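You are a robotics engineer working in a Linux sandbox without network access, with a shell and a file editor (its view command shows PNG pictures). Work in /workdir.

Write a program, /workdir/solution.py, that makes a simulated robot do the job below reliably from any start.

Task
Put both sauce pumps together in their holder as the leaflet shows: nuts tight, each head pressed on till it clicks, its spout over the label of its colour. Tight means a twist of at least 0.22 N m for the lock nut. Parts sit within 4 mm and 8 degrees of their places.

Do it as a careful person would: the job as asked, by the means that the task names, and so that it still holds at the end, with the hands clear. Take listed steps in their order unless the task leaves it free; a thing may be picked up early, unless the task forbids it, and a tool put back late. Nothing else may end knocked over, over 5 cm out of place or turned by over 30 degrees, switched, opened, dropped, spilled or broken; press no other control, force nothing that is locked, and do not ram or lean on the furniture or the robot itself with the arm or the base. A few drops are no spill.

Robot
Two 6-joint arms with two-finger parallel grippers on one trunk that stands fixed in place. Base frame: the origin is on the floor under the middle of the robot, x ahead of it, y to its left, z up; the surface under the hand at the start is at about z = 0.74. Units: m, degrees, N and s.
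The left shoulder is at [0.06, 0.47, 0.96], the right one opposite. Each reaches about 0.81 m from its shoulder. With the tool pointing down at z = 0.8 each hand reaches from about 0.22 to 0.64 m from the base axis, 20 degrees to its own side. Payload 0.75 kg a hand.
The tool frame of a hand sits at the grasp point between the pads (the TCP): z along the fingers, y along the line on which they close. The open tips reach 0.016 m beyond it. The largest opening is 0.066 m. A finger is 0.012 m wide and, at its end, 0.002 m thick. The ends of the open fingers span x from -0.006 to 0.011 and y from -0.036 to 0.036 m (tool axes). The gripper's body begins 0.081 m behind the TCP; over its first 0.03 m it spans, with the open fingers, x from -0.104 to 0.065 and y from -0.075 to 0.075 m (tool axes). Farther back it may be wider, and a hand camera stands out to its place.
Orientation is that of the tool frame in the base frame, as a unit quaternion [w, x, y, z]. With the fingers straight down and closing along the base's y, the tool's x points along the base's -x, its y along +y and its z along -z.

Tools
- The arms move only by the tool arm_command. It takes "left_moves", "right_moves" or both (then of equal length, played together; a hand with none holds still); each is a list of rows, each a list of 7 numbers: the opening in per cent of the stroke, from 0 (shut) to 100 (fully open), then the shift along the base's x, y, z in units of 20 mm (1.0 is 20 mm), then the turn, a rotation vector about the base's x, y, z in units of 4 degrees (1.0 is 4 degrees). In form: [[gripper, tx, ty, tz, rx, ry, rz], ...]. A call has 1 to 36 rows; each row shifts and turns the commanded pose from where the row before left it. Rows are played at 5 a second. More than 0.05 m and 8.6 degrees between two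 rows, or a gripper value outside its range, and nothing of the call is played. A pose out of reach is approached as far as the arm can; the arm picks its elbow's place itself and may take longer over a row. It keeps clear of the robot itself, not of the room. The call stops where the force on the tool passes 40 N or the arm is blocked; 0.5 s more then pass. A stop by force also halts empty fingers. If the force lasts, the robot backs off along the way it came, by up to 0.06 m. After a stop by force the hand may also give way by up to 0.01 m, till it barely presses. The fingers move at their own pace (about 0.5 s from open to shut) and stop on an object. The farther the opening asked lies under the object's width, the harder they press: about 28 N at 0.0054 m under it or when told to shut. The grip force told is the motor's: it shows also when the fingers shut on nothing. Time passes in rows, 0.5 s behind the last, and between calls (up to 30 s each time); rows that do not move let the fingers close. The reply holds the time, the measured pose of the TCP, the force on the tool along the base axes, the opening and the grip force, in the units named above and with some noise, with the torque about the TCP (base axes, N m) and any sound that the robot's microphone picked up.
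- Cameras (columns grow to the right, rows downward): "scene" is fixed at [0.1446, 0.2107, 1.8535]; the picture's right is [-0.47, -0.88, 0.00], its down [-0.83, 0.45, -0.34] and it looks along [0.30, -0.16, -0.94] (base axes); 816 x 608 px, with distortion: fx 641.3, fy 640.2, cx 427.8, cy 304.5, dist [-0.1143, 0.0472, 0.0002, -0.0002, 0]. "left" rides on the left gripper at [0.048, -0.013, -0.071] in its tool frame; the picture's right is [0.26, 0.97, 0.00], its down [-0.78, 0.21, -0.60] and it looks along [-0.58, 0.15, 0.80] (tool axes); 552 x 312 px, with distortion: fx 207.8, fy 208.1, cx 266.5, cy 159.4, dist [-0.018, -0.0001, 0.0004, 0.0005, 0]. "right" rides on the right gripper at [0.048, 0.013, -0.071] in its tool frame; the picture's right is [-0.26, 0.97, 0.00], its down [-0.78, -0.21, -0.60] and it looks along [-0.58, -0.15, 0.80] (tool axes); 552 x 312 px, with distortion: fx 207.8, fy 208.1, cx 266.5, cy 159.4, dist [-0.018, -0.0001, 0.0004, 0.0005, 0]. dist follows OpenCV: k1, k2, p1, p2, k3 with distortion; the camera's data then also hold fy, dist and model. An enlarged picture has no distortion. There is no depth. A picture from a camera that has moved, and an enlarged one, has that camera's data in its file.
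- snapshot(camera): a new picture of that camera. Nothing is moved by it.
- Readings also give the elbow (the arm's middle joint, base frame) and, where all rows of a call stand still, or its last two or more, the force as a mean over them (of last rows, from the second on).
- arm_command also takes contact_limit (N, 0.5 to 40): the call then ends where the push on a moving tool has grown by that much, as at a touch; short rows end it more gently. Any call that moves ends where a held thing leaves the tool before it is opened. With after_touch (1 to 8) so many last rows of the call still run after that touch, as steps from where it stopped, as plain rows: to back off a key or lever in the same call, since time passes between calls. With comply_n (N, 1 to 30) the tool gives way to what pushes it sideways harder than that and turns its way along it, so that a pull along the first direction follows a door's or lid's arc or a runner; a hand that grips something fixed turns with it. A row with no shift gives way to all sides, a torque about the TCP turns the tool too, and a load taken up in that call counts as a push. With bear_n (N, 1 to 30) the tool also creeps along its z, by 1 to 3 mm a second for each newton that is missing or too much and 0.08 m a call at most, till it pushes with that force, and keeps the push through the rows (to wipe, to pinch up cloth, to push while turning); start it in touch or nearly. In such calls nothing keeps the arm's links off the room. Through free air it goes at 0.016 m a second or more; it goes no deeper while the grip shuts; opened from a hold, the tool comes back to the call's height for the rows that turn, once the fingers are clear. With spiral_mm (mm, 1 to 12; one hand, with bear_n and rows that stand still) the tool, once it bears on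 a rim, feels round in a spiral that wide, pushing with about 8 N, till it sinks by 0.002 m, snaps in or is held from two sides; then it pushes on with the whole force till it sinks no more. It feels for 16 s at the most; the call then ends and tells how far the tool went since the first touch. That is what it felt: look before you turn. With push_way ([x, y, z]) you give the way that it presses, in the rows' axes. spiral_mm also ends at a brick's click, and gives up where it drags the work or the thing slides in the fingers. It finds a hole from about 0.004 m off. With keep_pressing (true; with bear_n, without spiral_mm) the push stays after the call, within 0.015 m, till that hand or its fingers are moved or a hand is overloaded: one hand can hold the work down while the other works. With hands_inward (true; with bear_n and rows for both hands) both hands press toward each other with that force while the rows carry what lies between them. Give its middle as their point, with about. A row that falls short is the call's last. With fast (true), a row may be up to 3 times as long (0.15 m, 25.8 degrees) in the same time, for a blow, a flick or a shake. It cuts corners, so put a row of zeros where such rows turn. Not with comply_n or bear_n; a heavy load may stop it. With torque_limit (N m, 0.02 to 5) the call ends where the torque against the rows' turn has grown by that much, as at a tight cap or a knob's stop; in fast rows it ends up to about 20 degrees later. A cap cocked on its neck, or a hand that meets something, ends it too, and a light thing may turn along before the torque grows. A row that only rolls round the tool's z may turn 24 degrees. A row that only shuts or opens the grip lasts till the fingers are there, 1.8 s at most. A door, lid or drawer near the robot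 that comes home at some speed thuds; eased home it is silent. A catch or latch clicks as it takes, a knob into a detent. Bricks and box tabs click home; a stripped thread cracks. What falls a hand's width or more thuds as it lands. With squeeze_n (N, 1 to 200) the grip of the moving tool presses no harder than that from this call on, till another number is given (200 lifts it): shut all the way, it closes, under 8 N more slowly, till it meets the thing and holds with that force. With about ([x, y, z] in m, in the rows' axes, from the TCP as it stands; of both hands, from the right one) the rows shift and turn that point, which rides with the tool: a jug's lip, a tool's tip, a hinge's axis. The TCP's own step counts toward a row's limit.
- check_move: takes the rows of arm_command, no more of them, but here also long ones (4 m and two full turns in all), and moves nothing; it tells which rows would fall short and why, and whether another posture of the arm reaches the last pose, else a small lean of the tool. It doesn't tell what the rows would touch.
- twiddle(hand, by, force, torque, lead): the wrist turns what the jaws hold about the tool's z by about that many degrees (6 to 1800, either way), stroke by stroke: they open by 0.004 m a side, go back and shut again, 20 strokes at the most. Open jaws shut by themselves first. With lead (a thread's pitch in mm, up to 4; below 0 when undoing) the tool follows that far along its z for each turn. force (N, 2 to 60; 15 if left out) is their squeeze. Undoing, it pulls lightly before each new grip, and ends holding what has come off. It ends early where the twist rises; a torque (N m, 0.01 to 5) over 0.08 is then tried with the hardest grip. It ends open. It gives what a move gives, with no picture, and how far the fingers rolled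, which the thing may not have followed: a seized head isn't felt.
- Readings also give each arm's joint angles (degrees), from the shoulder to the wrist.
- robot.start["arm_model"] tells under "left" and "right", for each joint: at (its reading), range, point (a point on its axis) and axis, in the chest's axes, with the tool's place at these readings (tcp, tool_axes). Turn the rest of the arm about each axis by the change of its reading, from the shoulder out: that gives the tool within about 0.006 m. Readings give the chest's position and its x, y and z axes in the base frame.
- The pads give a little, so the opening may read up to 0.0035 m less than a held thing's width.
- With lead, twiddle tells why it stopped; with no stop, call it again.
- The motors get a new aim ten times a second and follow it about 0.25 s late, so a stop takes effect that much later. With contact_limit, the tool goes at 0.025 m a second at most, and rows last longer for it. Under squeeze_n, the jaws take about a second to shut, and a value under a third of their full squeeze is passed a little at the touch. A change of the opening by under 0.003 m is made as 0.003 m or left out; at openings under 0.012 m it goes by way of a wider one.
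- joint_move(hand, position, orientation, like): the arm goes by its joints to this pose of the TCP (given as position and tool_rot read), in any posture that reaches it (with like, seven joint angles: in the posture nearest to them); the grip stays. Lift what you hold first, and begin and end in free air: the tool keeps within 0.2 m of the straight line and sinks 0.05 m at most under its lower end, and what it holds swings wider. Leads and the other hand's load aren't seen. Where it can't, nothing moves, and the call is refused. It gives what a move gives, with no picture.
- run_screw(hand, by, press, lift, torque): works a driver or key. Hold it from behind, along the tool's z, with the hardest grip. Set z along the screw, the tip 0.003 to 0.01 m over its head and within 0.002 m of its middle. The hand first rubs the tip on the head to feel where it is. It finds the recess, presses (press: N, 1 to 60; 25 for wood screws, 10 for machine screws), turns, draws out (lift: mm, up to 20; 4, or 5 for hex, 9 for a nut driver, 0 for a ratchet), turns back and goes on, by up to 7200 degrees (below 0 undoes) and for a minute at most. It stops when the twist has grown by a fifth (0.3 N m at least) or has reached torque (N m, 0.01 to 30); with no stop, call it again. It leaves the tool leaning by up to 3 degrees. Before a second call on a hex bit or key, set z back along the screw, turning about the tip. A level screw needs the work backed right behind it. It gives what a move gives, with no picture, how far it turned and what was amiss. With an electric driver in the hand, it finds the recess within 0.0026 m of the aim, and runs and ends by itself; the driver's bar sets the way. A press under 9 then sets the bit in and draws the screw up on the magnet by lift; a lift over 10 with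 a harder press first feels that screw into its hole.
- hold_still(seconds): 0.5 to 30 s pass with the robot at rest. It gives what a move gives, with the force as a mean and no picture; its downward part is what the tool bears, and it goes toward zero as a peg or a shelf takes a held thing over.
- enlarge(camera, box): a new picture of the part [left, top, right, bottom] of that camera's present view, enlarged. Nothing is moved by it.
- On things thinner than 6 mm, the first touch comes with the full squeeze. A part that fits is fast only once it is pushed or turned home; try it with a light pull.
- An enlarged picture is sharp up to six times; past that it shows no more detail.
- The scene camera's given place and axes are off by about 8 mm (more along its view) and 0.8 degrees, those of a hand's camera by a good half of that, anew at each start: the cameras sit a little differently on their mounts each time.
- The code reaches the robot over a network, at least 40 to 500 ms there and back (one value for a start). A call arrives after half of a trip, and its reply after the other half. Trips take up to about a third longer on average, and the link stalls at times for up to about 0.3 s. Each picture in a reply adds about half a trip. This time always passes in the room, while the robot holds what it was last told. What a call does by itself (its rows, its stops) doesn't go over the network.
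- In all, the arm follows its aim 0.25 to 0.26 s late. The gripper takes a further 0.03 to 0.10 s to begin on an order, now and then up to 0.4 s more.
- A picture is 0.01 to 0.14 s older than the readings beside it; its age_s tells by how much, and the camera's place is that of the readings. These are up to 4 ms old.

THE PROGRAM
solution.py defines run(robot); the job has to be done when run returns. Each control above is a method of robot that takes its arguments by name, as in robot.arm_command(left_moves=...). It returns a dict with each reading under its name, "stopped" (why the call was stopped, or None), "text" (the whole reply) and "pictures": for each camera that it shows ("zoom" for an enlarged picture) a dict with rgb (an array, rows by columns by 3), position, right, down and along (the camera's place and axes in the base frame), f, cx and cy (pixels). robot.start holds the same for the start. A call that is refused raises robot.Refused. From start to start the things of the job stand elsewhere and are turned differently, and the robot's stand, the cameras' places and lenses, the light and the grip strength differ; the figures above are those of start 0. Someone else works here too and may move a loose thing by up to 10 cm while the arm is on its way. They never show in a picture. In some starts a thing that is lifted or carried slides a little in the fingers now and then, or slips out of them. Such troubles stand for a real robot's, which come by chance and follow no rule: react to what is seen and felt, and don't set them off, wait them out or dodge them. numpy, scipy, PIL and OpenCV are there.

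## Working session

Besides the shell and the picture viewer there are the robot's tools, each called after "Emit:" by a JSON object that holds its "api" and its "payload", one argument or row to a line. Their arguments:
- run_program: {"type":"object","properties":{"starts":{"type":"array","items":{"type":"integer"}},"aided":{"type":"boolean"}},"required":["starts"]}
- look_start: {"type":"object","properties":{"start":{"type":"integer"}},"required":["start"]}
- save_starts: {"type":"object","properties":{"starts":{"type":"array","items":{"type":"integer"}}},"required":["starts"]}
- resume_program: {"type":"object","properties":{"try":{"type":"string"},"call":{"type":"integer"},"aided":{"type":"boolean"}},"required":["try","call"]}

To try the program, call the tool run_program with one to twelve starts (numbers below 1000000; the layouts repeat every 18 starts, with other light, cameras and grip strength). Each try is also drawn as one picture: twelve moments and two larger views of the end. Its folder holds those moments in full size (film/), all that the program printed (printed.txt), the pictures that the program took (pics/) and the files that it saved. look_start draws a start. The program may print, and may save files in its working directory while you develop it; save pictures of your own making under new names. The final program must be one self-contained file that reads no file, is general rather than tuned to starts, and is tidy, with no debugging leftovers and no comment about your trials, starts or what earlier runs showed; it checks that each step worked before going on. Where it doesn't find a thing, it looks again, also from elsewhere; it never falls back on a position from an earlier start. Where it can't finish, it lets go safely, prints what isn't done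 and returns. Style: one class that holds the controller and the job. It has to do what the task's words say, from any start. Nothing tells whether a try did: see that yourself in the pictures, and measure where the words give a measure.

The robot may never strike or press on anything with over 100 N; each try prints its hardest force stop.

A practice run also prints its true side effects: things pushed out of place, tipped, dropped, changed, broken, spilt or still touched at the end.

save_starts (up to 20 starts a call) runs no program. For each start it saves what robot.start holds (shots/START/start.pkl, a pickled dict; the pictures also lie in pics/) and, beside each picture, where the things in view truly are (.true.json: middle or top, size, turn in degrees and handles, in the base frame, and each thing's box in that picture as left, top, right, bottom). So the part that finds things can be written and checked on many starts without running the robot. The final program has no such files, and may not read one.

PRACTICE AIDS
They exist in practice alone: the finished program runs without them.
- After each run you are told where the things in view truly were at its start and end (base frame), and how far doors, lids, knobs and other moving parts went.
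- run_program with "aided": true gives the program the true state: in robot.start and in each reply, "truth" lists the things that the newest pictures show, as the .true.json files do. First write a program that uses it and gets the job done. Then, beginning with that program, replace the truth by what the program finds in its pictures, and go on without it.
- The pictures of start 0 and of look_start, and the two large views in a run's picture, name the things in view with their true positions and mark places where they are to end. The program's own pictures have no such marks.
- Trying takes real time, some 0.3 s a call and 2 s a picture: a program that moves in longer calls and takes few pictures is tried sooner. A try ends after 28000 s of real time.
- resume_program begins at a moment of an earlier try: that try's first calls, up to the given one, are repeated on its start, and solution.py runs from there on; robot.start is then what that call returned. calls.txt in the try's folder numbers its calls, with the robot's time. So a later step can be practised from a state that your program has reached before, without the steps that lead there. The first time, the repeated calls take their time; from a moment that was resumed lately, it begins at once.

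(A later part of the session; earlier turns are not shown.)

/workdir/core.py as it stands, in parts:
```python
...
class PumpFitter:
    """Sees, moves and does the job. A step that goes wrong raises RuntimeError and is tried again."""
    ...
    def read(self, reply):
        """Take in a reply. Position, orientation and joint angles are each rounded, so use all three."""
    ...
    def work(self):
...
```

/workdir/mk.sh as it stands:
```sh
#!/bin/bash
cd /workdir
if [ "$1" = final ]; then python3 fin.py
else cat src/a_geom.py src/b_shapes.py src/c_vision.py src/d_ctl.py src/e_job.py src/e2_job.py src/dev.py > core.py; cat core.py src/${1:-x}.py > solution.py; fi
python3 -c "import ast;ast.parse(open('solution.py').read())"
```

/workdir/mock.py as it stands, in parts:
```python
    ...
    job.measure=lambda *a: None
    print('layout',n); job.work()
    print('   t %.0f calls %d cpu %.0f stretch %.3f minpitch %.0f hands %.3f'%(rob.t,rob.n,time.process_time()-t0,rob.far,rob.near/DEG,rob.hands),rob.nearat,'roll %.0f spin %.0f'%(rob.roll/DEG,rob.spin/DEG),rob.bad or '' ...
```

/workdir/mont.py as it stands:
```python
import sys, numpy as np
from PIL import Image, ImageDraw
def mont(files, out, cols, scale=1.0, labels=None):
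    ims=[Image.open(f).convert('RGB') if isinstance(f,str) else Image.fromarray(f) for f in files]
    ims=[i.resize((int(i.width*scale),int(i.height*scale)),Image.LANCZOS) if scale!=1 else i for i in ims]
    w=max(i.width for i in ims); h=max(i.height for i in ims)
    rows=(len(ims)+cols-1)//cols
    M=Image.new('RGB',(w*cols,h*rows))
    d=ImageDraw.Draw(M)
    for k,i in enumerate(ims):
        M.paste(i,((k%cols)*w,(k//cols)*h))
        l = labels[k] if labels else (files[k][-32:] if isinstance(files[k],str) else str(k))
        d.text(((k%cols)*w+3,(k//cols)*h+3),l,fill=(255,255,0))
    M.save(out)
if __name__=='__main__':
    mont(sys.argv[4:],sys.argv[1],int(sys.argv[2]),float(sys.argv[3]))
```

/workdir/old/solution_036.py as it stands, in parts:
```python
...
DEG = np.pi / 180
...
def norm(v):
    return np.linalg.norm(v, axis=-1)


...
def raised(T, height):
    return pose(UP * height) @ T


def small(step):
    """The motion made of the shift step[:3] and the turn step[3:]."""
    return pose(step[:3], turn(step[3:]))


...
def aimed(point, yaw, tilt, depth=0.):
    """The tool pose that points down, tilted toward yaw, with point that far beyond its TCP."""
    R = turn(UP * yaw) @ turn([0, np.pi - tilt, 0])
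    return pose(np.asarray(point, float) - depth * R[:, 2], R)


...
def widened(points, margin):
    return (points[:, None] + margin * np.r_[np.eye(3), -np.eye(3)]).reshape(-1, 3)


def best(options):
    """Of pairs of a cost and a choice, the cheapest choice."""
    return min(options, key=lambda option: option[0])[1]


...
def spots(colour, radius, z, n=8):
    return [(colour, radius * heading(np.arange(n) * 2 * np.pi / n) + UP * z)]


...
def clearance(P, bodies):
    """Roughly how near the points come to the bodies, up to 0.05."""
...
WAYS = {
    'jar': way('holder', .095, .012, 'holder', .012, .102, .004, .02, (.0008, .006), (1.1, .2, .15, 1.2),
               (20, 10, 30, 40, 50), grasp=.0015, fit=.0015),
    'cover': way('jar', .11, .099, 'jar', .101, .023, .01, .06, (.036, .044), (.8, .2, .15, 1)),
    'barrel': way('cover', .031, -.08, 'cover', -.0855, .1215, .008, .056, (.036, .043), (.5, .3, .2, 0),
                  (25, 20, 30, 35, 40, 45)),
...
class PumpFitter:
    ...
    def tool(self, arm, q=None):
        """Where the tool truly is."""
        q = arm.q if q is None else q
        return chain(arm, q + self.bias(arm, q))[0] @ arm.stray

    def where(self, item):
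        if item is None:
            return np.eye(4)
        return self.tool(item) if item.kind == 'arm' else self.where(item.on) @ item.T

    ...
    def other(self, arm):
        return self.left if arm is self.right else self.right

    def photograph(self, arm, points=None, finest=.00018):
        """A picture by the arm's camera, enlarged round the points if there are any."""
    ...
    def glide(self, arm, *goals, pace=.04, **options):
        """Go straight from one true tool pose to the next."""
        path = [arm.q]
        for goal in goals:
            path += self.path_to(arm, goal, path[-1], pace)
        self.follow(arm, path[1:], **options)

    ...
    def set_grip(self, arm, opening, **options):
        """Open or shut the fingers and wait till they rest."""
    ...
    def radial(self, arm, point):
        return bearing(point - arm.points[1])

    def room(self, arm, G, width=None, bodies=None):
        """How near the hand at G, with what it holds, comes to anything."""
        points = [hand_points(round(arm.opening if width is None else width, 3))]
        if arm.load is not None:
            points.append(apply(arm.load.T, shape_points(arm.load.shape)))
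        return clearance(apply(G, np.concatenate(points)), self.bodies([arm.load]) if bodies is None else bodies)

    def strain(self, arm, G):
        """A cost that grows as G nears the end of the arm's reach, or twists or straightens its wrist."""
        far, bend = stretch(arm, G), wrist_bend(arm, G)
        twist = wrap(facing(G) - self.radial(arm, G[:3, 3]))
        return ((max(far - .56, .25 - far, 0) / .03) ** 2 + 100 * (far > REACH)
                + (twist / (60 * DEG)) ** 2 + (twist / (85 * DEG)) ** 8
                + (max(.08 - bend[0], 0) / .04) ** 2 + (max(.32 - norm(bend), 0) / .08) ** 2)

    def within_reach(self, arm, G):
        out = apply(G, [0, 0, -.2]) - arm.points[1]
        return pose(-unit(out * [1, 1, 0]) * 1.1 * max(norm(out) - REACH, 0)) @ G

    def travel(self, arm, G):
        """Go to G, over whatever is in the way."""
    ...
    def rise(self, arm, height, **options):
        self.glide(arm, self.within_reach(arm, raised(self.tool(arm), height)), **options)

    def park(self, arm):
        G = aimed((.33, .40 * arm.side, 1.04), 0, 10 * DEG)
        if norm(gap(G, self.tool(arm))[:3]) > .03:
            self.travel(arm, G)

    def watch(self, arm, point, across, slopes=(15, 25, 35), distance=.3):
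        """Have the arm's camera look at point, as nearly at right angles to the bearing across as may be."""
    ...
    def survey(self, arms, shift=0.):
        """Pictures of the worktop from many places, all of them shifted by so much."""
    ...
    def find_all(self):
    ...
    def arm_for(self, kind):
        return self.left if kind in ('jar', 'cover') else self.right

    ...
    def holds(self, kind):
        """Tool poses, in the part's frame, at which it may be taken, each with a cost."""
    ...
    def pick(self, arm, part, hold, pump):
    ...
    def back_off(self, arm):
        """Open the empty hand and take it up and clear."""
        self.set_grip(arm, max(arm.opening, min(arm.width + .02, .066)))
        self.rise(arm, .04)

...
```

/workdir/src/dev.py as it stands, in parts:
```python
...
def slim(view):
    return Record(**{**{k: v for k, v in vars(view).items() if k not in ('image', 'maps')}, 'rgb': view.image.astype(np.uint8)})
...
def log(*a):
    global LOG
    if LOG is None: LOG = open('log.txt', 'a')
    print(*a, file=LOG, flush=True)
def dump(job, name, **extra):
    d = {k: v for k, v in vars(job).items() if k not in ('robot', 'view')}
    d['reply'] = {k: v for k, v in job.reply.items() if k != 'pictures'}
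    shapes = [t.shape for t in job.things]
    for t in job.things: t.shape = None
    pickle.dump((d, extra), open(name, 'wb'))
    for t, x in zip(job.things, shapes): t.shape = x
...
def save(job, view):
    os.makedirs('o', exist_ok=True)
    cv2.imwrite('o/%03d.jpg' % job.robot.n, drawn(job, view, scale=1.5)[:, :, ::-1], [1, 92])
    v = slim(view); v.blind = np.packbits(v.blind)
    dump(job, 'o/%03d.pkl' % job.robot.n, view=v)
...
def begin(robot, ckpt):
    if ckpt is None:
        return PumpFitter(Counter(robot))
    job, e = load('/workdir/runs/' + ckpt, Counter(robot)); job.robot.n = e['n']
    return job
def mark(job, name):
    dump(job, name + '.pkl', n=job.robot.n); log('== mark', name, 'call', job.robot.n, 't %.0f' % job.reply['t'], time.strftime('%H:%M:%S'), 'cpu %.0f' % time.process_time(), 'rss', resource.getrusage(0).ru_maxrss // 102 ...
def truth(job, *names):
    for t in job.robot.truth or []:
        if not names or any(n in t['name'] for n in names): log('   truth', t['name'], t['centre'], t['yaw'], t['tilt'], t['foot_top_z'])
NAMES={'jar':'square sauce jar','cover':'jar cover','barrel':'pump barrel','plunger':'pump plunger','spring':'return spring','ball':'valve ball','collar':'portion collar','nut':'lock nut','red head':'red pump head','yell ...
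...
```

```bash
cd /workdir
cat >> src/dev.py <<'E'
def plain_hold(job, arm, part):
    way, others = WAYS[part.kind], job.bodies([part])
    return best((cost + job.strain(arm, part.T @ hold) + (max(.015 - job.room(arm, part.T @ hold, way.gape, others), 0) / .005) ** 2, hold) for cost, hold in job.holds(part.kind))
def spill(job, arm, part, rng, taken=(), tumble=50):
    """dev: let the held part fall from a tilted hand over a free spot"""
    y0, y1 = (.12, .5) if arm is job.left else (-.52, -.1)
    spots_ = np.c_[rng.uniform(.32, .56, 300), rng.uniform(y0, y1, 300), np.full(300, .755)]
    bodies = job.bodies([part])
    p = max(spots_, key=lambda p: min([clearance(p[None] + spots('', .03, 0)[0][1], bodies)] + [norm(p[:2] - t[:2]) - .08 for t in taken]))
    h = rng.uniform(.03, .1) + WAYS[part.kind].height
    G = aimed((p[0], p[1], .75 + h), job.radial(arm, p) + rng.uniform(-.4, .4), 20 * DEG)
    job.travel(arm, job.within_reach(arm, raised(G, .02)))
    G = job.tool(arm) @ small(np.r_[0, 0, 0, rng.choice([-1, 1]) * tumble * DEG * rng.uniform(.6, 1), 0, 0])
    job.glide(arm, G, pace=.06)
    T = job.where(part); arm.load = None
    job.set_grip(arm, .066); job.robot.hold_still(seconds=1.5)
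    part.T, part.on, part.lost = T, None, True
    log('SPILL', part.kind, T[:3, 3], 'h %.2f' % h)
    return T[:3, 3]
E
cat > src/dr.py <<'E'
def run(robot):
    job = begin(robot, None)
    try:
        job.find_all(); mark(job, 'found')
        seed = int(os.getcwd().split('start')[-1]); rng = np.random.default_rng(seed)
        job.over_seat = lambda *a: False
        job.lift_clear = lambda arm, pump: job.rise(arm, .035, pace=.015)
        kinds = [['jar', 'barrel', 'nut', 'red head', 'collar'], ['cover', 'plunger', 'spring', 'yellow head', 'nut']][seed % 2]
        taken, out = [], {}
        for kind in kinds:
            arm = job.arm_for(kind); part = job.parts[kind][0]
            try:
                job.park(job.other(arm))
                job.pick(arm, part, plain_hold(job, arm, part), None)
                taken.append(spill(job, arm, part, rng, taken, 70 if kind in ('nut', 'cover', 'collar') or 'head' in kind else 45))
                job.watch(arm, np.r_[taken[-1][:2], .75], 0, (50, 60), .25)
                v = job.photograph(arm, widened(np.r_[taken[-1][:2], .76][None], .08)); save(job, v)
                truth(job, NAMES[kind]); log('pic', job.robot.n)
            except RuntimeError as e:
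                log('TROUBLE', e); arm.load = None; job.back_off(arm)
        views = job.survey(job.arms)
        dump(job, 'views.pkl', views=[slim(v) for v in views], truth=job.robot.truth)
        mark(job, 'spilt')
    except Exception:
        log(traceback.format_exc())
E
./mk.sh dr
```

```text
(no output)
```

Emit:
{"api": "run_program", "payload": {
  "starts": [0,5,2,7,6,9,8,13],
  "aided": true
}}

```text
start 0: the program ran to its end; ended at 100 s after 42 calls; force stops 0; side effects: none; picture: runs/037_start0/film.png
truly, at the start (base frame, m): sauce pump holder middle [0.422, 0.013, 0.787], turned 85.0 degrees; square sauce jar middle [0.562, 0.402, 0.8], turned 143.0 degrees; jar cover middle [0.388, 0.397, 0.76], turned -92.0 degrees; pump barrel middle [0.535, -0.191, 0.808], turned -90.0 degrees; pump plunger middle [0.535, -0.326, 0.795], turned -90.0 degrees; return spring middle [0.46, -0.191, 0.775], turned -90.0 degrees; valve ball middle [0.39, -0.191, 0.753], turned -90.0 degrees; portion collar middle [0.315, -0.191, 0.752], turned -90.0 degrees; square sauce jar middle [0.533, 0.255, 0.8], turned -92.0 degrees; jar cover middle [0.368, 0.261, 0.76], turned 179.0 degrees; pump barrel middle [0.535, -0.256, 0.808], turned -90.0 degrees; pump plunger middle [0.572, -0.416, 0.795], turned -75.0 degrees; return spring middle [0.46, -0.256, 0.775], turned -90.0 degrees; valve ball middle [0.39, -0.256, 0.753], turned -90.0 degrees; portion collar middle [0.315, -0.256, 0.752], turned -90.0 degrees; lock nut middle [0.45, -0.313, 0.757], turned -90.0 degrees
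truly, at the end (base frame, m): sauce pump holder middle [0.422, 0.013, 0.787], turned 85.0 degrees; square sauce jar middle [0.562, 0.402, 0.8], turned 143.0 degrees; jar cover middle [0.388, 0.397, 0.76], turned -92.0 degrees; pump barrel middle [0.535, -0.191, 0.808], turned -90.0 degrees; pump plunger middle [0.535, -0.326, 0.795], turned -90.0 degrees; return spring middle [0.46, -0.191, 0.775], turned -90.0 degrees; valve ball middle [0.39, -0.191, 0.753], turned -90.0 degrees; portion collar middle [0.315, -0.191, 0.752], turned -90.0 degrees; square sauce jar middle [0.533, 0.255, 0.8], turned -92.0 degrees; jar cover middle [0.368, 0.261, 0.76], turned 179.0 degrees; pump barrel middle [0.535, -0.256, 0.808], turned -90.0 degrees; pump plunger middle [0.572, -0.416, 0.795], turned -75.0 degrees; return spring middle [0.46, -0.256, 0.775], turned -90.0 degrees; valve ball middle [0.39, -0.256, 0.753], turned -90.0 degrees; portion collar middle [0.315, -0.256, 0.752], turned -90.0 degrees; lock nut middle [0.45, -0.313, 0.757], turned -90.0 degrees

start 5: the program ran to its end; ended at 105 s after 42 calls; force stops 0; side effects: none; picture: runs/037_start5/film.png
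truly, at the start (base frame, m): sauce pump holder middle [0.452, 0.016, 0.787], turned -90.0 degrees; square sauce jar middle [0.467, 0.401, 0.8], turned -90.0 degrees; jar cover middle [0.34, 0.431, 0.76], turned -29.0 degrees; pump barrel middle [0.535, -0.188, 0.808], turned -89.0 degrees; pump plunger middle [0.521, -0.36, 0.795], turned -27.0 degrees; return spring middle [0.46, -0.19, 0.775], turned -89.0 degrees; valve ball middle [0.39, -0.191, 0.753], turned -89.0 degrees; portion collar middle [0.315, -0.193, 0.752], turned -89.0 degrees; square sauce jar middle [0.511, 0.29, 0.8], turned -90.0 degrees; jar cover middle [0.361, 0.29, 0.76], turned -90.0 degrees; pump barrel middle [0.537, -0.253, 0.808], turned -89.0 degrees; pump plunger middle [0.498, -0.486, 0.79], turned 132.0 degrees; return spring middle [0.462, -0.255, 0.775], turned -89.0 degrees; valve ball middle [0.392, -0.256, 0.753], turned -89.0 degrees; portion collar middle [0.317, -0.258, 0.752], turned -89.0 degrees; lock nut middle [0.453, -0.312, 0.757], turned -89.0 degrees
truly, at the end (base frame, m): sauce pump holder middle [0.452, 0.016, 0.787], turned -90.0 degrees; square sauce jar middle [0.467, 0.401, 0.8], turned -90.0 degrees; jar cover middle [0.34, 0.431, 0.76], turned -29.0 degrees; pump barrel middle [0.535, -0.188, 0.808], turned -89.0 degrees; pump plunger middle [0.521, -0.36, 0.795], turned -27.0 degrees; return spring middle [0.46, -0.19, 0.775], turned -89.0 degrees; valve ball middle [0.39, -0.191, 0.753], turned -89.0 degrees; portion collar middle [0.315, -0.193, 0.752], turned -89.0 degrees; square sauce jar middle [0.511, 0.29, 0.8], turned -90.0 degrees; jar cover middle [0.361, 0.29, 0.76], turned -90.0 degrees; pump barrel middle [0.537, -0.253, 0.808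], turned -89.0 degrees; pump plunger middle [0.498, -0.486, 0.79], turned 132.0 degrees; return spring middle [0.462, -0.255, 0.775], turned -89.0 degrees; valve ball middle [0.392, -0.256, 0.753], turned -89.0 degrees; portion collar middle [0.317, -0.258, 0.752], turned -89.0 degrees; lock nut middle [0.453, -0.312, 0.757], turned -89.0 degrees

start 2: the program ran to its end; ended at 90 s after 42 calls; force stops 0; side effects: none; picture: runs/037_start2/film.png
truly, at the start (base frame, m): sauce pump holder middle [0.395, -0.002, 0.787], turned -6.0 degrees; square sauce jar middle [0.53, 0.386, 0.8], turned -98.0 degrees; jar cover middle [0.362, 0.398, 0.76], turned -100.0 degrees; pump barrel middle [0.519, -0.193, 0.808], turned -88.0 degrees; pump plunger middle [0.55, -0.362, 0.795], turned -166.0 degrees; return spring middle [0.444, -0.196, 0.775], turned -88.0 degrees; valve ball middle [0.374, -0.198, 0.753], turned -88.0 degrees; portion collar middle [0.299, -0.201, 0.752], turned -88.0 degrees; square sauce jar middle [0.509, 0.252, 0.8], turned -98.0 degrees; jar cover middle [0.361, 0.274, 0.76], turned -98.0 degrees; pump barrel middle [0.521, -0.258, 0.808], turned -88.0 degrees; pump plunger middle [0.543, -0.42, 0.795], turned -32.0 degrees; return spring middle [0.446, -0.261, 0.775], turned -88.0 degrees; valve ball middle [0.376, -0.263, 0.753], turned -88.0 degrees; portion collar middle [0.301, -0.266, 0.752], turned -88.0 degrees; lock nut middle [0.438, -0.318, 0.757], turned -88.0 degrees
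truly, at the end (base frame, m): sauce pump holder middle [0.395, -0.002, 0.787], turned -6.0 degrees; square sauce jar middle [0.53, 0.386, 0.8], turned -98.0 degrees; jar cover middle [0.362, 0.398, 0.76], turned -100.0 degrees; pump barrel middle [0.519, -0.193, 0.808], turned -88.0 degrees; pump plunger middle [0.55, -0.362, 0.795], turned -166.0 degrees; return spring middle [0.444, -0.196, 0.775], turned -88.0 degrees; valve ball middle [0.374, -0.198, 0.753], turned -88.0 degrees; portion collar middle [0.299, -0.201, 0.752], turned -88.0 degrees; square sauce jar middle [0.509, 0.252, 0.8], turned -98.0 degrees; jar cover middle [0.361, 0.274, 0.76], turned -98.0 degrees; pump barrel middle [0.521, -0.258, 0.808], turned -88.0 degrees; pump plunger middle [0.543, -0.42, 0.795], turned -32.0 degrees; return spring middle [0.446, -0.261, 0.775], turned -88.0 degrees; valve ball middle [0.376, -0.263, 0.753], turned -88.0 degrees; portion collar middle [0.301, -0.266, 0.752], turned -88.0 degrees; lock nut middle [0.438, -0.318, 0.757], turned -88.0 degrees

start 7: the program ran to its end; ended at 106 s after 42 calls; force stops 0; side effects: none; picture: runs/037_start7/film.png
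truly, at the start (base frame, m): sauce pump holder middle [0.389, -0.001, 0.787], turned -165.0 degrees; square sauce jar middle [0.501, 0.383, 0.8], turned -93.0 degrees; jar cover middle [0.378, 0.379, 0.76], turned -161.0 degrees; pump barrel middle [0.535, -0.191, 0.808], turned -90.0 degrees; pump plunger middle [0.535, -0.326, 0.795], turned -90.0 degrees; return spring middle [0.46, -0.191, 0.775], turned -90.0 degrees; valve ball middle [0.39, -0.191, 0.753], turned -90.0 degrees; portion collar middle [0.315, -0.191, 0.752], turned -90.0 degrees; square sauce jar middle [0.514, 0.244, 0.8], turned 35.0 degrees; jar cover middle [0.345, 0.254, 0.76], turned -93.0 degrees; pump barrel middle [0.535, -0.256, 0.808], turned -90.0 degrees; pump plunger middle [0.558, -0.473, 0.79], turned -131.0 degrees; return spring middle [0.46, -0.256, 0.775], turned -90.0 degrees; valve ball middle [0.39, -0.256, 0.753], turned -90.0 degrees; portion collar middle [0.315, -0.256, 0.752], turned -90.0 degrees; lock nut middle [0.45, -0.313, 0.757], turned -90.0 degrees
truly, at the end (base frame, m): sauce pump holder middle [0.389, -0.001, 0.787], turned -165.0 degrees; square sauce jar middle [0.501, 0.383, 0.8], turned -93.0 degrees; jar cover middle [0.378, 0.379, 0.76], turned -161.0 degrees; pump barrel middle [0.535, -0.191, 0.808], turned -90.0 degrees; pump plunger middle [0.535, -0.326, 0.795], turned -90.0 degrees; return spring middle [0.46, -0.191, 0.775], turned -90.0 degrees; valve ball middle [0.39, -0.191, 0.753], turned -90.0 degrees; portion collar middle [0.315, -0.191, 0.752], turned -90.0 degrees; square sauce jar middle [0.514, 0.244, 0.8], turned 35.0 degrees; jar cover middle [0.345, 0.254, 0.76], turned -93.0 degrees; pump barrel middle [0.535, -0.256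, 0.808], turned -90.0 degrees; pump plunger middle [0.558, -0.473, 0.79], turned -131.0 degrees; return spring middle [0.46, -0.256, 0.775], turned -90.0 degrees; valve ball middle [0.39, -0.256, 0.753], turned -90.0 degrees; portion collar middle [0.315, -0.256, 0.752], turned -90.0 degrees; lock nut middle [0.45, -0.313, 0.757], turned -90.0 degrees

start 6: the program ran to its end; ended at 97 s after 42 calls; force stops 0; side effects: none; picture: runs/037_start6/film.png
truly, at the start (base frame, m): sauce pump holder middle [0.401, -0.01, 0.787], turned -167.0 degrees; square sauce jar middle [0.53, 0.39, 0.8], turned 65.0 degrees; jar cover middle [0.353, 0.396, 0.76], turned -175.0 degrees; pump barrel middle [0.535, -0.191, 0.808], turned -90.0 degrees; pump plunger middle [0.535, -0.326, 0.795], turned -90.0 degrees; return spring middle [0.46, -0.191, 0.775], turned -90.0 degrees; valve ball middle [0.39, -0.191, 0.753], turned -90.0 degrees; portion collar middle [0.315, -0.191, 0.752], turned -90.0 degrees; square sauce jar middle [0.523, 0.258, 0.8], turned -85.0 degrees; jar cover middle [0.336, 0.248, 0.76], turned 111.0 degrees; pump barrel middle [0.535, -0.256, 0.808], turned -90.0 degrees; pump plunger middle [0.517, -0.369, 0.795], turned 146.0 degrees; return spring middle [0.46, -0.256, 0.775], turned -90.0 degrees; valve ball middle [0.39, -0.256, 0.753], turned -90.0 degrees; portion collar middle [0.315, -0.256, 0.752], turned -90.0 degrees; lock nut middle [0.45, -0.313, 0.757], turned -90.0 degrees
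truly, at the end (base frame, m): sauce pump holder middle [0.401, -0.01, 0.787], turned -167.0 degrees; square sauce jar middle [0.53, 0.39, 0.8], turned 65.0 degrees; jar cover middle [0.353, 0.396, 0.76], turned -175.0 degrees; pump barrel middle [0.535, -0.191, 0.808], turned -90.0 degrees; pump plunger middle [0.535, -0.326, 0.795], turned -90.0 degrees; return spring middle [0.46, -0.191, 0.775], turned -90.0 degrees; valve ball middle [0.39, -0.191, 0.753], turned -90.0 degrees; portion collar middle [0.315, -0.191, 0.752], turned -90.0 degrees; square sauce jar middle [0.523, 0.258, 0.8], turned -85.0 degrees; jar cover middle [0.336, 0.248, 0.76], turned 111.0 degrees; pump barrel middle [0.535, -0.256, 0.808], turned -90.0 degrees; pump plunger middle [0.517, -0.369, 0.795], turned 146.0 degrees; return spring middle [0.46, -0.256, 0.775], turned -90.0 degrees; valve ball middle [0.39, -0.256, 0.753], turned -90.0 degrees; portion collar middle [0.315, -0.256, 0.752], turned -90.0 degrees; lock nut middle [0.45, -0.313, 0.757], turned -90.0 degrees

start 9: the program ran to its end; ended at 101 s after 42 calls; force stops 0; side effects: none; picture: runs/037_start9/film.png
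truly, at the start (base frame, m): sauce pump holder middle [0.391, 0.008, 0.787], turned -101.0 degrees; square sauce jar middle [0.579, 0.407, 0.8], turned -16.0 degrees; jar cover middle [0.396, 0.384, 0.76], turned 179.0 degrees; pump barrel middle [0.535, -0.191, 0.808], turned -90.0 degrees; pump plunger middle [0.57, -0.402, 0.795], turned 145.0 degrees; return spring middle [0.46, -0.191, 0.775], turned -90.0 degrees; valve ball middle [0.39, -0.191, 0.753], turned -90.0 degrees; portion collar middle [0.315, -0.191, 0.752], turned -90.0 degrees; square sauce jar middle [0.554, 0.271, 0.8], turned -89.0 degrees; jar cover middle [0.404, 0.267, 0.76], turned -89.0 degrees; pump barrel middle [0.535, -0.256, 0.808], turned -90.0 degrees; pump plunger middle [0.527, -0.472, 0.79], turned -105.0 degrees; return spring middle [0.46, -0.256, 0.775], turned -90.0 degrees; valve ball middle [0.39, -0.256, 0.753], turned -90.0 degrees; portion collar middle [0.315, -0.256, 0.752], turned -90.0 degrees; lock nut middle [0.45, -0.313, 0.757], turned -90.0 degrees
truly, at the end (base frame, m): sauce pump holder middle [0.391, 0.008, 0.787], turned -101.0 degrees; square sauce jar middle [0.579, 0.407, 0.8], turned -16.0 degrees; jar cover middle [0.396, 0.384, 0.76], turned 179.0 degrees; pump barrel middle [0.535, -0.191, 0.808], turned -90.0 degrees; pump plunger middle [0.57, -0.402, 0.795], turned 145.0 degrees; return spring middle [0.46, -0.191, 0.775], turned -90.0 degrees; valve ball middle [0.39, -0.191, 0.753], turned -90.0 degrees; portion collar middle [0.315, -0.191, 0.752], turned -90.0 degrees; square sauce jar middle [0.554, 0.271, 0.8], turned -89.0 degrees; jar cover middle [0.404, 0.267, 0.76], turned -89.0 degrees; pump barrel middle [0.535, -0.256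, 0.808], turned -90.0 degrees; pump plunger middle [0.527, -0.472, 0.79], turned -105.0 degrees; return spring middle [0.46, -0.256, 0.775], turned -90.0 degrees; valve ball middle [0.39, -0.256, 0.753], turned -90.0 degrees; portion collar middle [0.315, -0.256, 0.752], turned -90.0 degrees; lock nut middle [0.45, -0.313, 0.757], turned -90.0 degrees

start 8: the program ran to its end; ended at 102 s after 42 calls; force stops 0; side effects: none; picture: runs/037_start8/film.png
truly, at the start (base frame, m): sauce pump holder middle [0.453, 0.017, 0.787], turned 107.0 degrees; square sauce jar middle [0.54, 0.415, 0.8], turned -157.0 degrees; jar cover middle [0.403, 0.424, 0.76], turned -95.0 degrees; pump barrel middle [0.535, -0.191, 0.808], turned -90.0 degrees; pump plunger middle [0.476, -0.482, 0.79], turned -144.0 degrees; return spring middle [0.46, -0.191, 0.775], turned -90.0 degrees; valve ball middle [0.39, -0.191, 0.753], turned -90.0 degrees; portion collar middle [0.315, -0.191, 0.752], turned -90.0 degrees; square sauce jar middle [0.54, 0.276, 0.8], turned -95.0 degrees; jar cover middle [0.391, 0.289, 0.76], turned -95.0 degrees; pump barrel middle [0.535, -0.256, 0.808], turned -90.0 degrees; pump plunger middle [0.557, -0.409, 0.795], turned 45.0 degrees; return spring middle [0.46, -0.256, 0.775], turned -90.0 degrees; valve ball middle [0.39, -0.256, 0.753], turned -90.0 degrees; portion collar middle [0.315, -0.256, 0.752], turned -90.0 degrees; lock nut middle [0.45, -0.313, 0.757], turned -90.0 degrees
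truly, at the end (base frame, m): sauce pump holder middle [0.453, 0.017, 0.787], turned 107.0 degrees; square sauce jar middle [0.54, 0.415, 0.8], turned -157.0 degrees; jar cover middle [0.403, 0.424, 0.76], turned -95.0 degrees; pump barrel middle [0.535, -0.191, 0.808], turned -90.0 degrees; pump plunger middle [0.476, -0.482, 0.79], turned -144.0 degrees; return spring middle [0.46, -0.191, 0.775], turned -90.0 degrees; valve ball middle [0.39, -0.191, 0.753], turned -90.0 degrees; portion collar middle [0.315, -0.191, 0.752], turned -90.0 degrees; square sauce jar middle [0.54, 0.276, 0.8], turned -95.0 degrees; jar cover middle [0.391, 0.289, 0.76], turned -95.0 degrees; pump barrel middle [0.535, -0.256, 0.808], turned -90.0 degrees; pump plunger middle [0.557, -0.409, 0.795], turned 45.0 degrees; return spring middle [0.46, -0.256, 0.775], turned -90.0 degrees; valve ball middle [0.39, -0.256, 0.753], turned -90.0 degrees; portion collar middle [0.315, -0.256, 0.752], turned -90.0 degrees; lock nut middle [0.45, -0.313, 0.757], turned -90.0 degrees

start 13: the program ran to its end; ended at 94 s after 42 calls; force stops 0; side effects: none; picture: runs/037_start13/film.png
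truly, at the start (base frame, m): sauce pump holder middle [0.472, -0.049, 0.787], turned 84.0 degrees; square sauce jar middle [0.549, 0.363, 0.8], turned -87.0 degrees; jar cover middle [0.399, 0.356, 0.76], turned -87.0 degrees; pump barrel middle [0.535, -0.241, 0.808], turned -90.0 degrees; pump plunger middle [0.568, -0.427, 0.795], turned 22.0 degrees; return spring middle [0.46, -0.241, 0.775], turned -90.0 degrees; valve ball middle [0.39, -0.241, 0.753], turned -90.0 degrees; portion collar middle [0.315, -0.241, 0.752], turned -90.0 degrees; square sauce jar middle [0.545, 0.245, 0.8], turned -10.0 degrees; jar cover middle [0.374, 0.222, 0.76], turned 18.0 degrees; pump barrel middle [0.535, -0.306, 0.808], turned -90.0 degrees; pump plunger middle [0.496, -0.523, 0.79], turned -19.0 degrees; return spring middle [0.46, -0.306, 0.775], turned -90.0 degrees; valve ball middle [0.39, -0.306, 0.753], turned -90.0 degrees; portion collar middle [0.315, -0.306, 0.752], turned -90.0 degrees; lock nut middle [0.45, -0.363, 0.757], turned -90.0 degrees
truly, at the end (base frame, m): sauce pump holder middle [0.472, -0.049, 0.787], turned 84.0 degrees; square sauce jar middle [0.549, 0.363, 0.8], turned -87.0 degrees; jar cover middle [0.372, 0.369, 0.76], turned -86.0 degrees; pump barrel middle [0.535, -0.241, 0.808], turned -90.0 degrees; pump plunger middle [0.568, -0.427, 0.795], turned 22.0 degrees; return spring middle [0.46, -0.241, 0.775], turned -90.0 degrees; valve ball middle [0.39, -0.241, 0.753], turned -90.0 degrees; portion collar middle [0.315, -0.241, 0.752], turned -90.0 degrees; square sauce jar middle [0.545, 0.245, 0.8], turned -10.0 degrees; jar cover middle [0.374, 0.222, 0.76], turned 18.0 degrees; pump barrel middle [0.535, -0.306, 0.808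], turned -90.0 degrees; pump plunger middle [0.496, -0.523, 0.79], turned -19.0 degrees; return spring middle [0.46, -0.306, 0.775], turned -90.0 degrees; valve ball middle [0.39, -0.306, 0.753], turned -90.0 degrees; portion collar middle [0.315, -0.306, 0.752], turned -90.0 degrees; lock nut middle [0.45, -0.363, 0.757], turned -90.0 degrees
```

```bash
cd /workdir; tail -16 runs/037_start0/log.txt | cut -c1-150
```

```text
    self.confirm(arm, part, .25)
    ~~~~~~~~~~~~^^^^^^^^^^^^^^^^
  File "solution.py", line 1496, in confirm
    support = self.look(arm, [part])[0]
              ~~~~~~~~~^^^^^^^^^^^^^
  File "solution.py", line 944, in look
    save(self, view)
    ~~~~^^^^^^^^^^^^
  File "solution.py", line 1989, in save
    dump(job, 'o/%03d.pkl' % job.robot.n, view=v)
    ~~~~^^^^^^^^^^^^^^^^^^^^^^^^^^^^^^^^^^^^^^^^^
  File "solution.py", line 1966, in dump
    pickle.dump((d, extra), open(name, 'wb'))
    ~~~~~~~~~~~^^^^^^^^^^^^^^^^^^^^^^^^^^^^^^
AttributeError: Can't get local object 'run.<locals>.<lambda>'
```

```bash
cd /workdir; sed -i 's/job.over_seat = lambda \*a: False/PumpFitter.over_seat = lambda *a: False/; s/job.lift_clear = lambda arm, pump:/PumpFitter.lift_clear = lambda job, arm, pump:/' src/dr.py; ./mk.sh dr; rm -rf runs/037_*; python3 - <<'E'
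import sys; sys.argv=['x']
src=open('mock.py').read().replace("print('layout',n); job.work()","""PumpFitter.over_seat = lambda *a: False; PumpFitter.lift_clear = lambda job, arm, pump: job.rise(arm, .035, pace=.015); job.find_all(); rob.hold_still=lambda **k: None; rng=np.random.default_rng(0); taken=[]
    for kind in ['jar','barrel','nut','red head','collar','cover']:
        arm=job.arm_for(kind); part=job.parts[kind][0]; job.park(job.other(arm)); job.pick(arm, part, plain_hold(job, arm, part), None); taken.append(spill(job, arm, part, rng, taken, 70)); job.watch(arm, np.r_[taken[-1][:2], .75], 0, (50, 60), .25); print(taken[-1])""")
sys.argv=['x','0']; exec(src)
E
```

```text
[0.54 0.37 0.81]
[ 0.47 -0.62  0.89]
[ 0.55 -0.53  0.84]
[ 0.35 -0.37  0.8 ]
[ 0.55 -0.15  0.83]
[0.36 0.4  0.82]
   t 290 calls 82 cpu 4 stretch 0.550 minpitch 16 hands 0.326 ('left', ['<module>', 'spill', 'glide'], array([0.35, 0.43, 0.84])) roll 79 spin 128 
```

```bash
cd /workdir; sed -i "s/or 'head' in kind else 45))/or 'head' in kind else 45 if kind == 'jar' else 25))/" src/dr.py; sed -i 's/(-.52, -.1)$/(-.48, -.1)/' src/dev.py; ./mk.sh dr; grep -n "taken.append" solution.py | cut -c1-200
```

```text
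2053:                taken.append(spill(job, arm, part, rng, taken, 70 if kind in ('nut', 'cover', 'collar') or 'head' in kind else 45 if kind == 'jar' else 25))
```

Emit:
{"api": "run_program", "payload": {
  "starts": [0,5,2,7,6,9],
  "aided": true
}}

```text
start 0: the program ran to its end; ended at 369 s after 158 calls; force stops 0; side effects: none; picture: runs/038_start0/film.png
truly, at the start (base frame, m): sauce pump holder middle [0.422, 0.013, 0.787], turned 85.0 degrees; square sauce jar middle [0.562, 0.402, 0.8], turned 143.0 degrees; jar cover middle [0.388, 0.397, 0.76], turned -92.0 degrees; pump barrel middle [0.535, -0.191, 0.808], turned -90.0 degrees; pump plunger middle [0.535, -0.326, 0.795], turned -90.0 degrees; return spring middle [0.46, -0.191, 0.775], turned -90.0 degrees; valve ball middle [0.39, -0.191, 0.753], turned -90.0 degrees; portion collar middle [0.315, -0.191, 0.752], turned -90.0 degrees; square sauce jar middle [0.533, 0.255, 0.8], turned -92.0 degrees; jar cover middle [0.368, 0.261, 0.76], turned 179.0 degrees; pump barrel middle [0.535, -0.256, 0.808], turned -90.0 degrees; pump plunger middle [0.572, -0.416, 0.795], turned -75.0 degrees; return spring middle [0.46, -0.256, 0.775], turned -90.0 degrees; valve ball middle [0.39, -0.256, 0.753], turned -90.0 degrees; portion collar middle [0.315, -0.256, 0.752], turned -90.0 degrees; lock nut middle [0.45, -0.313, 0.757], turned -90.0 degrees
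truly, at the end (base frame, m): sauce pump holder middle [0.422, 0.013, 0.787], turned 85.0 degrees; square sauce jar middle [0.54, 0.394, 0.8], turned 175.0 degrees; jar cover middle [0.388, 0.397, 0.76], turned -92.0 degrees; pump barrel middle [0.499, -0.419, 0.767], turned -172.0 degrees; pump plunger middle [0.535, -0.326, 0.795], turned -90.0 degrees; return spring middle [0.46, -0.191, 0.775], turned -90.0 degrees; valve ball middle [0.39, -0.191, 0.753], turned -90.0 degrees; portion collar middle [0.511, 0.152, 0.75], turned -161.0 degrees; square sauce jar middle [0.533, 0.255, 0.8], turned -92.0 degrees; jar cover middle [0.368, 0.261, 0.76], turned 179.0 degrees; pump barrel middle [0.535, -0.256, 0.808], turned -90.0 degrees; pump plunger middle [0.572, -0.416, 0.795], turned -75.0 degrees; return spring middle [0.46, -0.256, 0.775], turned -90.0 degrees; valve ball middle [0.39, -0.256, 0.753], turned -90.0 degrees; portion collar middle [0.315, -0.256, 0.752], turned -90.0 degrees; lock nut middle [0.45, -0.313, 0.757], turned -90.0 degrees

start 5: the program ran to its end; ended at 368 s after 157 calls; force stops 0; side effects: none; picture: runs/038_start5/film.png
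truly, at the start (base frame, m): sauce pump holder middle [0.452, 0.016, 0.787], turned -90.0 degrees; square sauce jar middle [0.467, 0.401, 0.8], turned -90.0 degrees; jar cover middle [0.34, 0.431, 0.76], turned -29.0 degrees; pump barrel middle [0.535, -0.188, 0.808], turned -89.0 degrees; pump plunger middle [0.521, -0.36, 0.795], turned -27.0 degrees; return spring middle [0.46, -0.19, 0.775], turned -89.0 degrees; valve ball middle [0.39, -0.191, 0.753], turned -89.0 degrees; portion collar middle [0.315, -0.193, 0.752], turned -89.0 degrees; square sauce jar middle [0.511, 0.29, 0.8], turned -90.0 degrees; jar cover middle [0.361, 0.29, 0.76], turned -90.0 degrees; pump barrel middle [0.537, -0.253, 0.808], turned -89.0 degrees; pump plunger middle [0.498, -0.486, 0.79], turned 132.0 degrees; return spring middle [0.462, -0.255, 0.775], turned -89.0 degrees; valve ball middle [0.392, -0.256, 0.753], turned -89.0 degrees; portion collar middle [0.317, -0.258, 0.752], turned -89.0 degrees; lock nut middle [0.453, -0.312, 0.757], turned -89.0 degrees
truly, at the end (base frame, m): sauce pump holder middle [0.452, 0.016, 0.787], turned -90.0 degrees; square sauce jar middle [0.467, 0.401, 0.8], turned -90.0 degrees; jar cover middle [0.338, 0.464, 0.765], turned 50.0 degrees; pump barrel middle [0.535, -0.188, 0.808], turned -89.0 degrees; pump plunger middle [0.506, -0.411, 0.76], turned -59.0 degrees; return spring middle [0.46, -0.19, 0.775], turned -89.0 degrees; valve ball middle [0.39, -0.191, 0.753], turned -89.0 degrees; portion collar middle [0.315, -0.193, 0.752], turned -89.0 degrees; square sauce jar middle [0.511, 0.29, 0.8], turned -90.0 degrees; jar cover middle [0.361, 0.29, 0.76], turned -90.0 degrees; pump barrel middle [0.537, -0.253, 0.808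], turned -89.0 degrees; pump plunger middle [0.498, -0.487, 0.79], turned 132.0 degrees; return spring middle [0.522, -0.34, 0.767], turned 11.0 degrees; valve ball middle [0.392, -0.256, 0.753], turned -89.0 degrees; portion collar middle [0.317, -0.258, 0.752], turned -89.0 degrees; lock nut middle [0.452, -0.311, 0.757], turned -89.0 degrees

start 2: the program ran to its end; ended at 313 s after 152 calls; force stops 0; side effects: none; picture: runs/038_start2/film.png
truly, at the start (base frame, m): sauce pump holder middle [0.395, -0.002, 0.787], turned -6.0 degrees; square sauce jar middle [0.53, 0.386, 0.8], turned -98.0 degrees; jar cover middle [0.362, 0.398, 0.76], turned -100.0 degrees; pump barrel middle [0.519, -0.193, 0.808], turned -88.0 degrees; pump plunger middle [0.55, -0.362, 0.795], turned -166.0 degrees; return spring middle [0.444, -0.196, 0.775], turned -88.0 degrees; valve ball middle [0.374, -0.198, 0.753], turned -88.0 degrees; portion collar middle [0.299, -0.201, 0.752], turned -88.0 degrees; square sauce jar middle [0.509, 0.252, 0.8], turned -98.0 degrees; jar cover middle [0.361, 0.274, 0.76], turned -98.0 degrees; pump barrel middle [0.521, -0.258, 0.808], turned -88.0 degrees; pump plunger middle [0.543, -0.42, 0.795], turned -32.0 degrees; return spring middle [0.446, -0.261, 0.775], turned -88.0 degrees; valve ball middle [0.376, -0.263, 0.753], turned -88.0 degrees; portion collar middle [0.301, -0.266, 0.752], turned -88.0 degrees; lock nut middle [0.438, -0.318, 0.757], turned -88.0 degrees
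truly, at the end (base frame, m): sauce pump holder middle [0.395, -0.002, 0.787], turned -6.0 degrees; square sauce jar middle [0.53, 0.386, 0.8], turned -98.0 degrees; jar cover middle [0.362, 0.398, 0.76], turned -100.0 degrees; pump barrel middle [0.519, -0.447, 0.766], turned 177.0 degrees; pump plunger middle [0.55, -0.362, 0.795], turned -166.0 degrees; return spring middle [0.444, -0.196, 0.775], turned -88.0 degrees; valve ball middle [0.374, -0.198, 0.753], turned -88.0 degrees; portion collar middle [0.299, -0.201, 0.752], turned -88.0 degrees; square sauce jar middle [0.385, 0.17, 0.795], turned -155.0 degrees; jar cover middle [0.361, 0.274, 0.76], turned -98.0 degrees; pump barrel middle [0.521, -0.258, 0.808], turned -87.0 degrees; pump plunger middle [0.598, -0.38, 0.753], turned -39.0 degrees; return spring middle [0.446, -0.261, 0.775], turned -88.0 degrees; valve ball middle [0.376, -0.263, 0.753], turned -88.0 degrees; portion collar middle [0.498, -0.419, 0.752], turned 165.0 degrees; lock nut middle [0.438, -0.318, 0.757], turned -88.0 degrees

start 7: the program ran to its end; ended at 383 s after 159 calls; force stops 1, the hardest at 104 N; side effects: sp plunger0 on the floor; sp nut1 is still touched; picture: runs/038_start7/film.png
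truly, at the start (base frame, m): sauce pump holder middle [0.389, -0.001, 0.787], turned -165.0 degrees; square sauce jar middle [0.501, 0.383, 0.8], turned -93.0 degrees; jar cover middle [0.378, 0.379, 0.76], turned -161.0 degrees; pump barrel middle [0.535, -0.191, 0.808], turned -90.0 degrees; pump plunger middle [0.535, -0.326, 0.795], turned -90.0 degrees; return spring middle [0.46, -0.191, 0.775], turned -90.0 degrees; valve ball middle [0.39, -0.191, 0.753], turned -90.0 degrees; portion collar middle [0.315, -0.191, 0.752], turned -90.0 degrees; square sauce jar middle [0.514, 0.244, 0.8], turned 35.0 degrees; jar cover middle [0.345, 0.254, 0.76], turned -93.0 degrees; pump barrel middle [0.535, -0.256, 0.808], turned -90.0 degrees; pump plunger middle [0.558, -0.473, 0.79], turned -131.0 degrees; return spring middle [0.46, -0.256, 0.775], turned -90.0 degrees; valve ball middle [0.39, -0.256, 0.753], turned -90.0 degrees; portion collar middle [0.315, -0.256, 0.752], turned -90.0 degrees; lock nut middle [0.45, -0.313, 0.757], turned -90.0 degrees
truly, at the end (base frame, m): sauce pump holder middle [0.389, -0.001, 0.787], turned -165.0 degrees; square sauce jar middle [0.501, 0.383, 0.8], turned -93.0 degrees; jar cover middle [0.378, 0.379, 0.76], turned -161.0 degrees; pump barrel middle [0.535, -0.191, 0.808], turned -90.0 degrees; pump plunger middle [0.048, -0.406, 0.009], turned 100.0 degrees; return spring middle [0.46, -0.191, 0.775], turned -90.0 degrees; valve ball middle [0.39, -0.191, 0.753], turned -90.0 degrees; portion collar middle [0.315, -0.191, 0.752], turned -90.0 degrees; square sauce jar middle [0.514, 0.244, 0.8], turned 35.0 degrees; jar cover middle [0.367, 0.206, 0.765], turned -105.0 degrees; pump barrel middle [0.535,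 -0.256, 0.808], turned -90.0 degrees; pump plunger middle [0.558, -0.473, 0.79], turned -131.0 degrees; return spring middle [0.558, -0.371, 0.775], turned -109.0 degrees; valve ball middle [0.39, -0.256, 0.753], turned -90.0 degrees; portion collar middle [0.315, -0.256, 0.752], turned -90.0 degrees; lock nut middle [0.45, -0.313, 0.757], turned -90.0 degrees

start 6: the program ran to its end; ended at 347 s after 158 calls; force stops 1, the hardest at 44 N; side effects: sp head0 on the floor; picture: runs/038_start6/film.png
truly, at the start (base frame, m): sauce pump holder middle [0.401, -0.01, 0.787], turned -167.0 degrees; square sauce jar middle [0.53, 0.39, 0.8], turned 65.0 degrees; jar cover middle [0.353, 0.396, 0.76], turned -175.0 degrees; pump barrel middle [0.535, -0.191, 0.808], turned -90.0 degrees; pump plunger middle [0.535, -0.326, 0.795], turned -90.0 degrees; return spring middle [0.46, -0.191, 0.775], turned -90.0 degrees; valve ball middle [0.39, -0.191, 0.753], turned -90.0 degrees; portion collar middle [0.315, -0.191, 0.752], turned -90.0 degrees; square sauce jar middle [0.523, 0.258, 0.8], turned -85.0 degrees; jar cover middle [0.336, 0.248, 0.76], turned 111.0 degrees; pump barrel middle [0.535, -0.256, 0.808], turned -90.0 degrees; pump plunger middle [0.517, -0.369, 0.795], turned 146.0 degrees; return spring middle [0.46, -0.256, 0.775], turned -90.0 degrees; valve ball middle [0.39, -0.256, 0.753], turned -90.0 degrees; portion collar middle [0.315, -0.256, 0.752], turned -90.0 degrees; lock nut middle [0.45, -0.313, 0.757], turned -90.0 degrees
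truly, at the end (base frame, m): sauce pump holder middle [0.401, -0.01, 0.787], turned -167.0 degrees; square sauce jar middle [0.53, 0.39, 0.8], turned 65.0 degrees; jar cover middle [0.353, 0.396, 0.76], turned -175.0 degrees; pump barrel middle [0.516, -0.551, 0.758], turned 9.0 degrees; pump plunger middle [0.535, -0.326, 0.795], turned -90.0 degrees; return spring middle [0.458, -0.192, 0.775], turned -89.0 degrees; valve ball middle [0.39, -0.191, 0.753], turned -90.0 degrees; portion collar middle [0.404, -0.356, 0.752], turned 163.0 degrees; square sauce jar middle [0.562, 0.224, 0.805], turned -132.0 degrees; jar cover middle [0.336, 0.248, 0.76], turned 111.0 degrees; pump barrel middle [0.535, -0.256, 0.808], turned -90.0 degrees; pump plunger middle [0.517, -0.369, 0.795], turned 146.0 degrees; return spring middle [0.46, -0.256, 0.775], turned -90.0 degrees; valve ball middle [0.39, -0.256, 0.753], turned -90.0 degrees; portion collar middle [0.315, -0.256, 0.752], turned -90.0 degrees; lock nut middle [0.45, -0.313, 0.757], turned -90.0 degrees

start 9: the program ran to its end; ended at 357 s after 155 calls; force stops 0; side effects: none; picture: runs/038_start9/film.png
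truly, at the start (base frame, m): sauce pump holder middle [0.391, 0.008, 0.787], turned -101.0 degrees; square sauce jar middle [0.579, 0.407, 0.8], turned -16.0 degrees; jar cover middle [0.396, 0.384, 0.76], turned 179.0 degrees; pump barrel middle [0.535, -0.191, 0.808], turned -90.0 degrees; pump plunger middle [0.57, -0.402, 0.795], turned 145.0 degrees; return spring middle [0.46, -0.191, 0.775], turned -90.0 degrees; valve ball middle [0.39, -0.191, 0.753], turned -90.0 degrees; portion collar middle [0.315, -0.191, 0.752], turned -90.0 degrees; square sauce jar middle [0.554, 0.271, 0.8], turned -89.0 degrees; jar cover middle [0.404, 0.267, 0.76], turned -89.0 degrees; pump barrel middle [0.535, -0.256, 0.808], turned -90.0 degrees; pump plunger middle [0.527, -0.472, 0.79], turned -105.0 degrees; return spring middle [0.46, -0.256, 0.775], turned -90.0 degrees; valve ball middle [0.39, -0.256, 0.753], turned -90.0 degrees; portion collar middle [0.315, -0.256, 0.752], turned -90.0 degrees; lock nut middle [0.45, -0.313, 0.757], turned -90.0 degrees
truly, at the end (base frame, m): sauce pump holder middle [0.391, 0.008, 0.787], turned -101.0 degrees; square sauce jar middle [0.579, 0.407, 0.8], turned -16.0 degrees; jar cover middle [0.396, 0.384, 0.76], turned 179.0 degrees; pump barrel middle [0.536, -0.19, 0.808], turned -90.0 degrees; pump plunger middle [0.457, -0.597, 0.749], turned 154.0 degrees; return spring middle [0.459, -0.191, 0.775], turned -91.0 degrees; valve ball middle [0.39, -0.191, 0.753], turned -90.0 degrees; portion collar middle [0.315, -0.191, 0.752], turned -90.0 degrees; square sauce jar middle [0.554, 0.271, 0.8], turned -89.0 degrees; jar cover middle [0.374, 0.202, 0.766], turned -95.0 degrees; pump barrel middle [0.535, -0.256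, 0.808], turned -90.0 degrees; pump plunger middle [0.527, -0.472, 0.79], turned -105.0 degrees; return spring middle [0.46, -0.256, 0.775], turned -94.0 degrees; valve ball middle [0.39, -0.256, 0.753], turned -90.0 degrees; portion collar middle [0.315, -0.256, 0.752], turned -90.0 degrees; lock nut middle [0.498, -0.178, 0.772], turned 145.0 degrees
```

```bash
cd /workdir; for s in 7 6; do grep -B7 -A3 "^STOP" runs/038_start$s/log.txt | cut -c1-175; echo; done; grep -h "truth\|TROUBLE" runs/038_start*/log.txt | grep -v " 0 \[\| 0\.0 \[" | cut -c1-120; python3 - <<'E'
import glob,re
from mont import mont
fs=[];ls=[]
for d in sorted(glob.glob('runs/038_*')):
    t=open(d+'/log.txt').read()
    for m in re.finditer(r'SPILL (.+?) \[(?:(?!SPILL).)*?pic (\d+)',t,re.S):
        fs.append(d+'/o/%03d.jpg'%int(m[2])); ls.append(d[9:]+' '+m[1]+' '+m[2])
mont(fs,'v/a.png',5,.38,ls)
E
```

```text
pic 91
   look 93 r yellow head 0.86 n103 s3.0 [ 2.4  2.9  0.2  0.1 -0.1  0.5] 
      colour 0.92
   look 95 r yellow head 0.88 n108 s1.8 [-0.4  0.3 -0.1  0.1 -0.1  0. ] 
      colour 0.92
  shut 0.0365 28.1 [ 0.21  0.52 -0.32  0.03  0.11  0.13]
   look 100 r yellow head 0.84 n83 s2.0 [ 0.6  0.7  0.2  1.9 -1.8 -2.5] 
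STOP 102 stopped in row 15 (right hand): the force on the tool passed its limit at 104 N (the readings are from after the stop); the commanded pose is now the measured one [] 
SPILL yellow head [ 0.57 -0.12  0.85] h 0.07
pic 106
   look 108 r nut 0.84 n59 s1.7 [ 0.7  2.5 -0.   0.  -0.   0. ] T[-2 79 -0 y-90 t0 z0.745]

pic 72
   look 74 r nut 0.82 n59 s3.4 [ 2.7  4.2 -0.1  0.1 -0.   0. ] T[-7 74 -0 y-90 t0 z0.745]
      colour 0.89
   look 76 r nut 0.81 n58 s1.7 [-0.2  0.  -0.   0.1 -0.   0. ] T[-7 74 -0 y-90 t0 z0.745]
      colour 0.88
  shut 0.0502 26.9 [ 0.14 -0.74  1.22 -0.04  0.11 -0.22]
   look 83 r nut 0.85 n49 s1.6 [ 1.7 -1.1  0.8 -0.6  0.4  0. ] T[-13 73 -37 y-90 t0 z0.745]
STOP 85 stopped in row 11 (right hand): the force on the tool passed its limit at 44 N (the readings are from after the stop); the commanded pose is now the measured one [] 0.
SPILL nut [ 0.53 -0.16  0.84] h 0.05
   truth lock nut [0.45, -0.313, 0.757] -90.0 0 [0.745, 0.77]
pic 89

   truth pump barrel [0.494, -0.419, 0.768] -170.0 92 [0.737, 0.798]
   truth portion collar [0.511, 0.152, 0.75] -161.0 90 [0.736, 0.765]
   truth square sauce jar [0.393, 0.168, 0.801] -151.0 69 [0.738, 0.863]
   truth pump barrel [0.519, -0.447, 0.766] 177.0 80 [0.726, 0.806]
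   truth portion collar [0.498, -0.419, 0.752] 165.0 180 [0.745, 0.759]
   truth jar cover [0.338, 0.464, 0.765] 50.0 5 [0.744, 0.786]
   truth pump plunger [0.508, -0.416, 0.759] -51.0 95 [0.738, 0.781]
   truth return spring [0.522, -0.34, 0.767] 11.0 111 [0.742, 0.791]
   truth square sauce jar [0.562, 0.224, 0.805] -132.0 6 [0.745, 0.866]
   truth pump barrel [0.516, -0.551, 0.758] 9.0 88 [0.731, 0.786]
   truth jar cover [0.367, 0.206, 0.765] -105.0 6 [0.744, 0.786]
   truth pump plunger [0.048, -0.406, 0.009] 100.0 95 [-0.011, 0.03]
   truth jar cover [0.374, 0.202, 0.766] -95.0 8 [0.743, 0.789]
   truth pump plunger [0.457, -0.597, 0.749] 154.0 95 [0.729, 0.769]
TROUBLE the spring slipped out of the fingers
   truth lock nut [0.498, -0.178, 0.772] 145.0 127 [0.739, 0.805]
```

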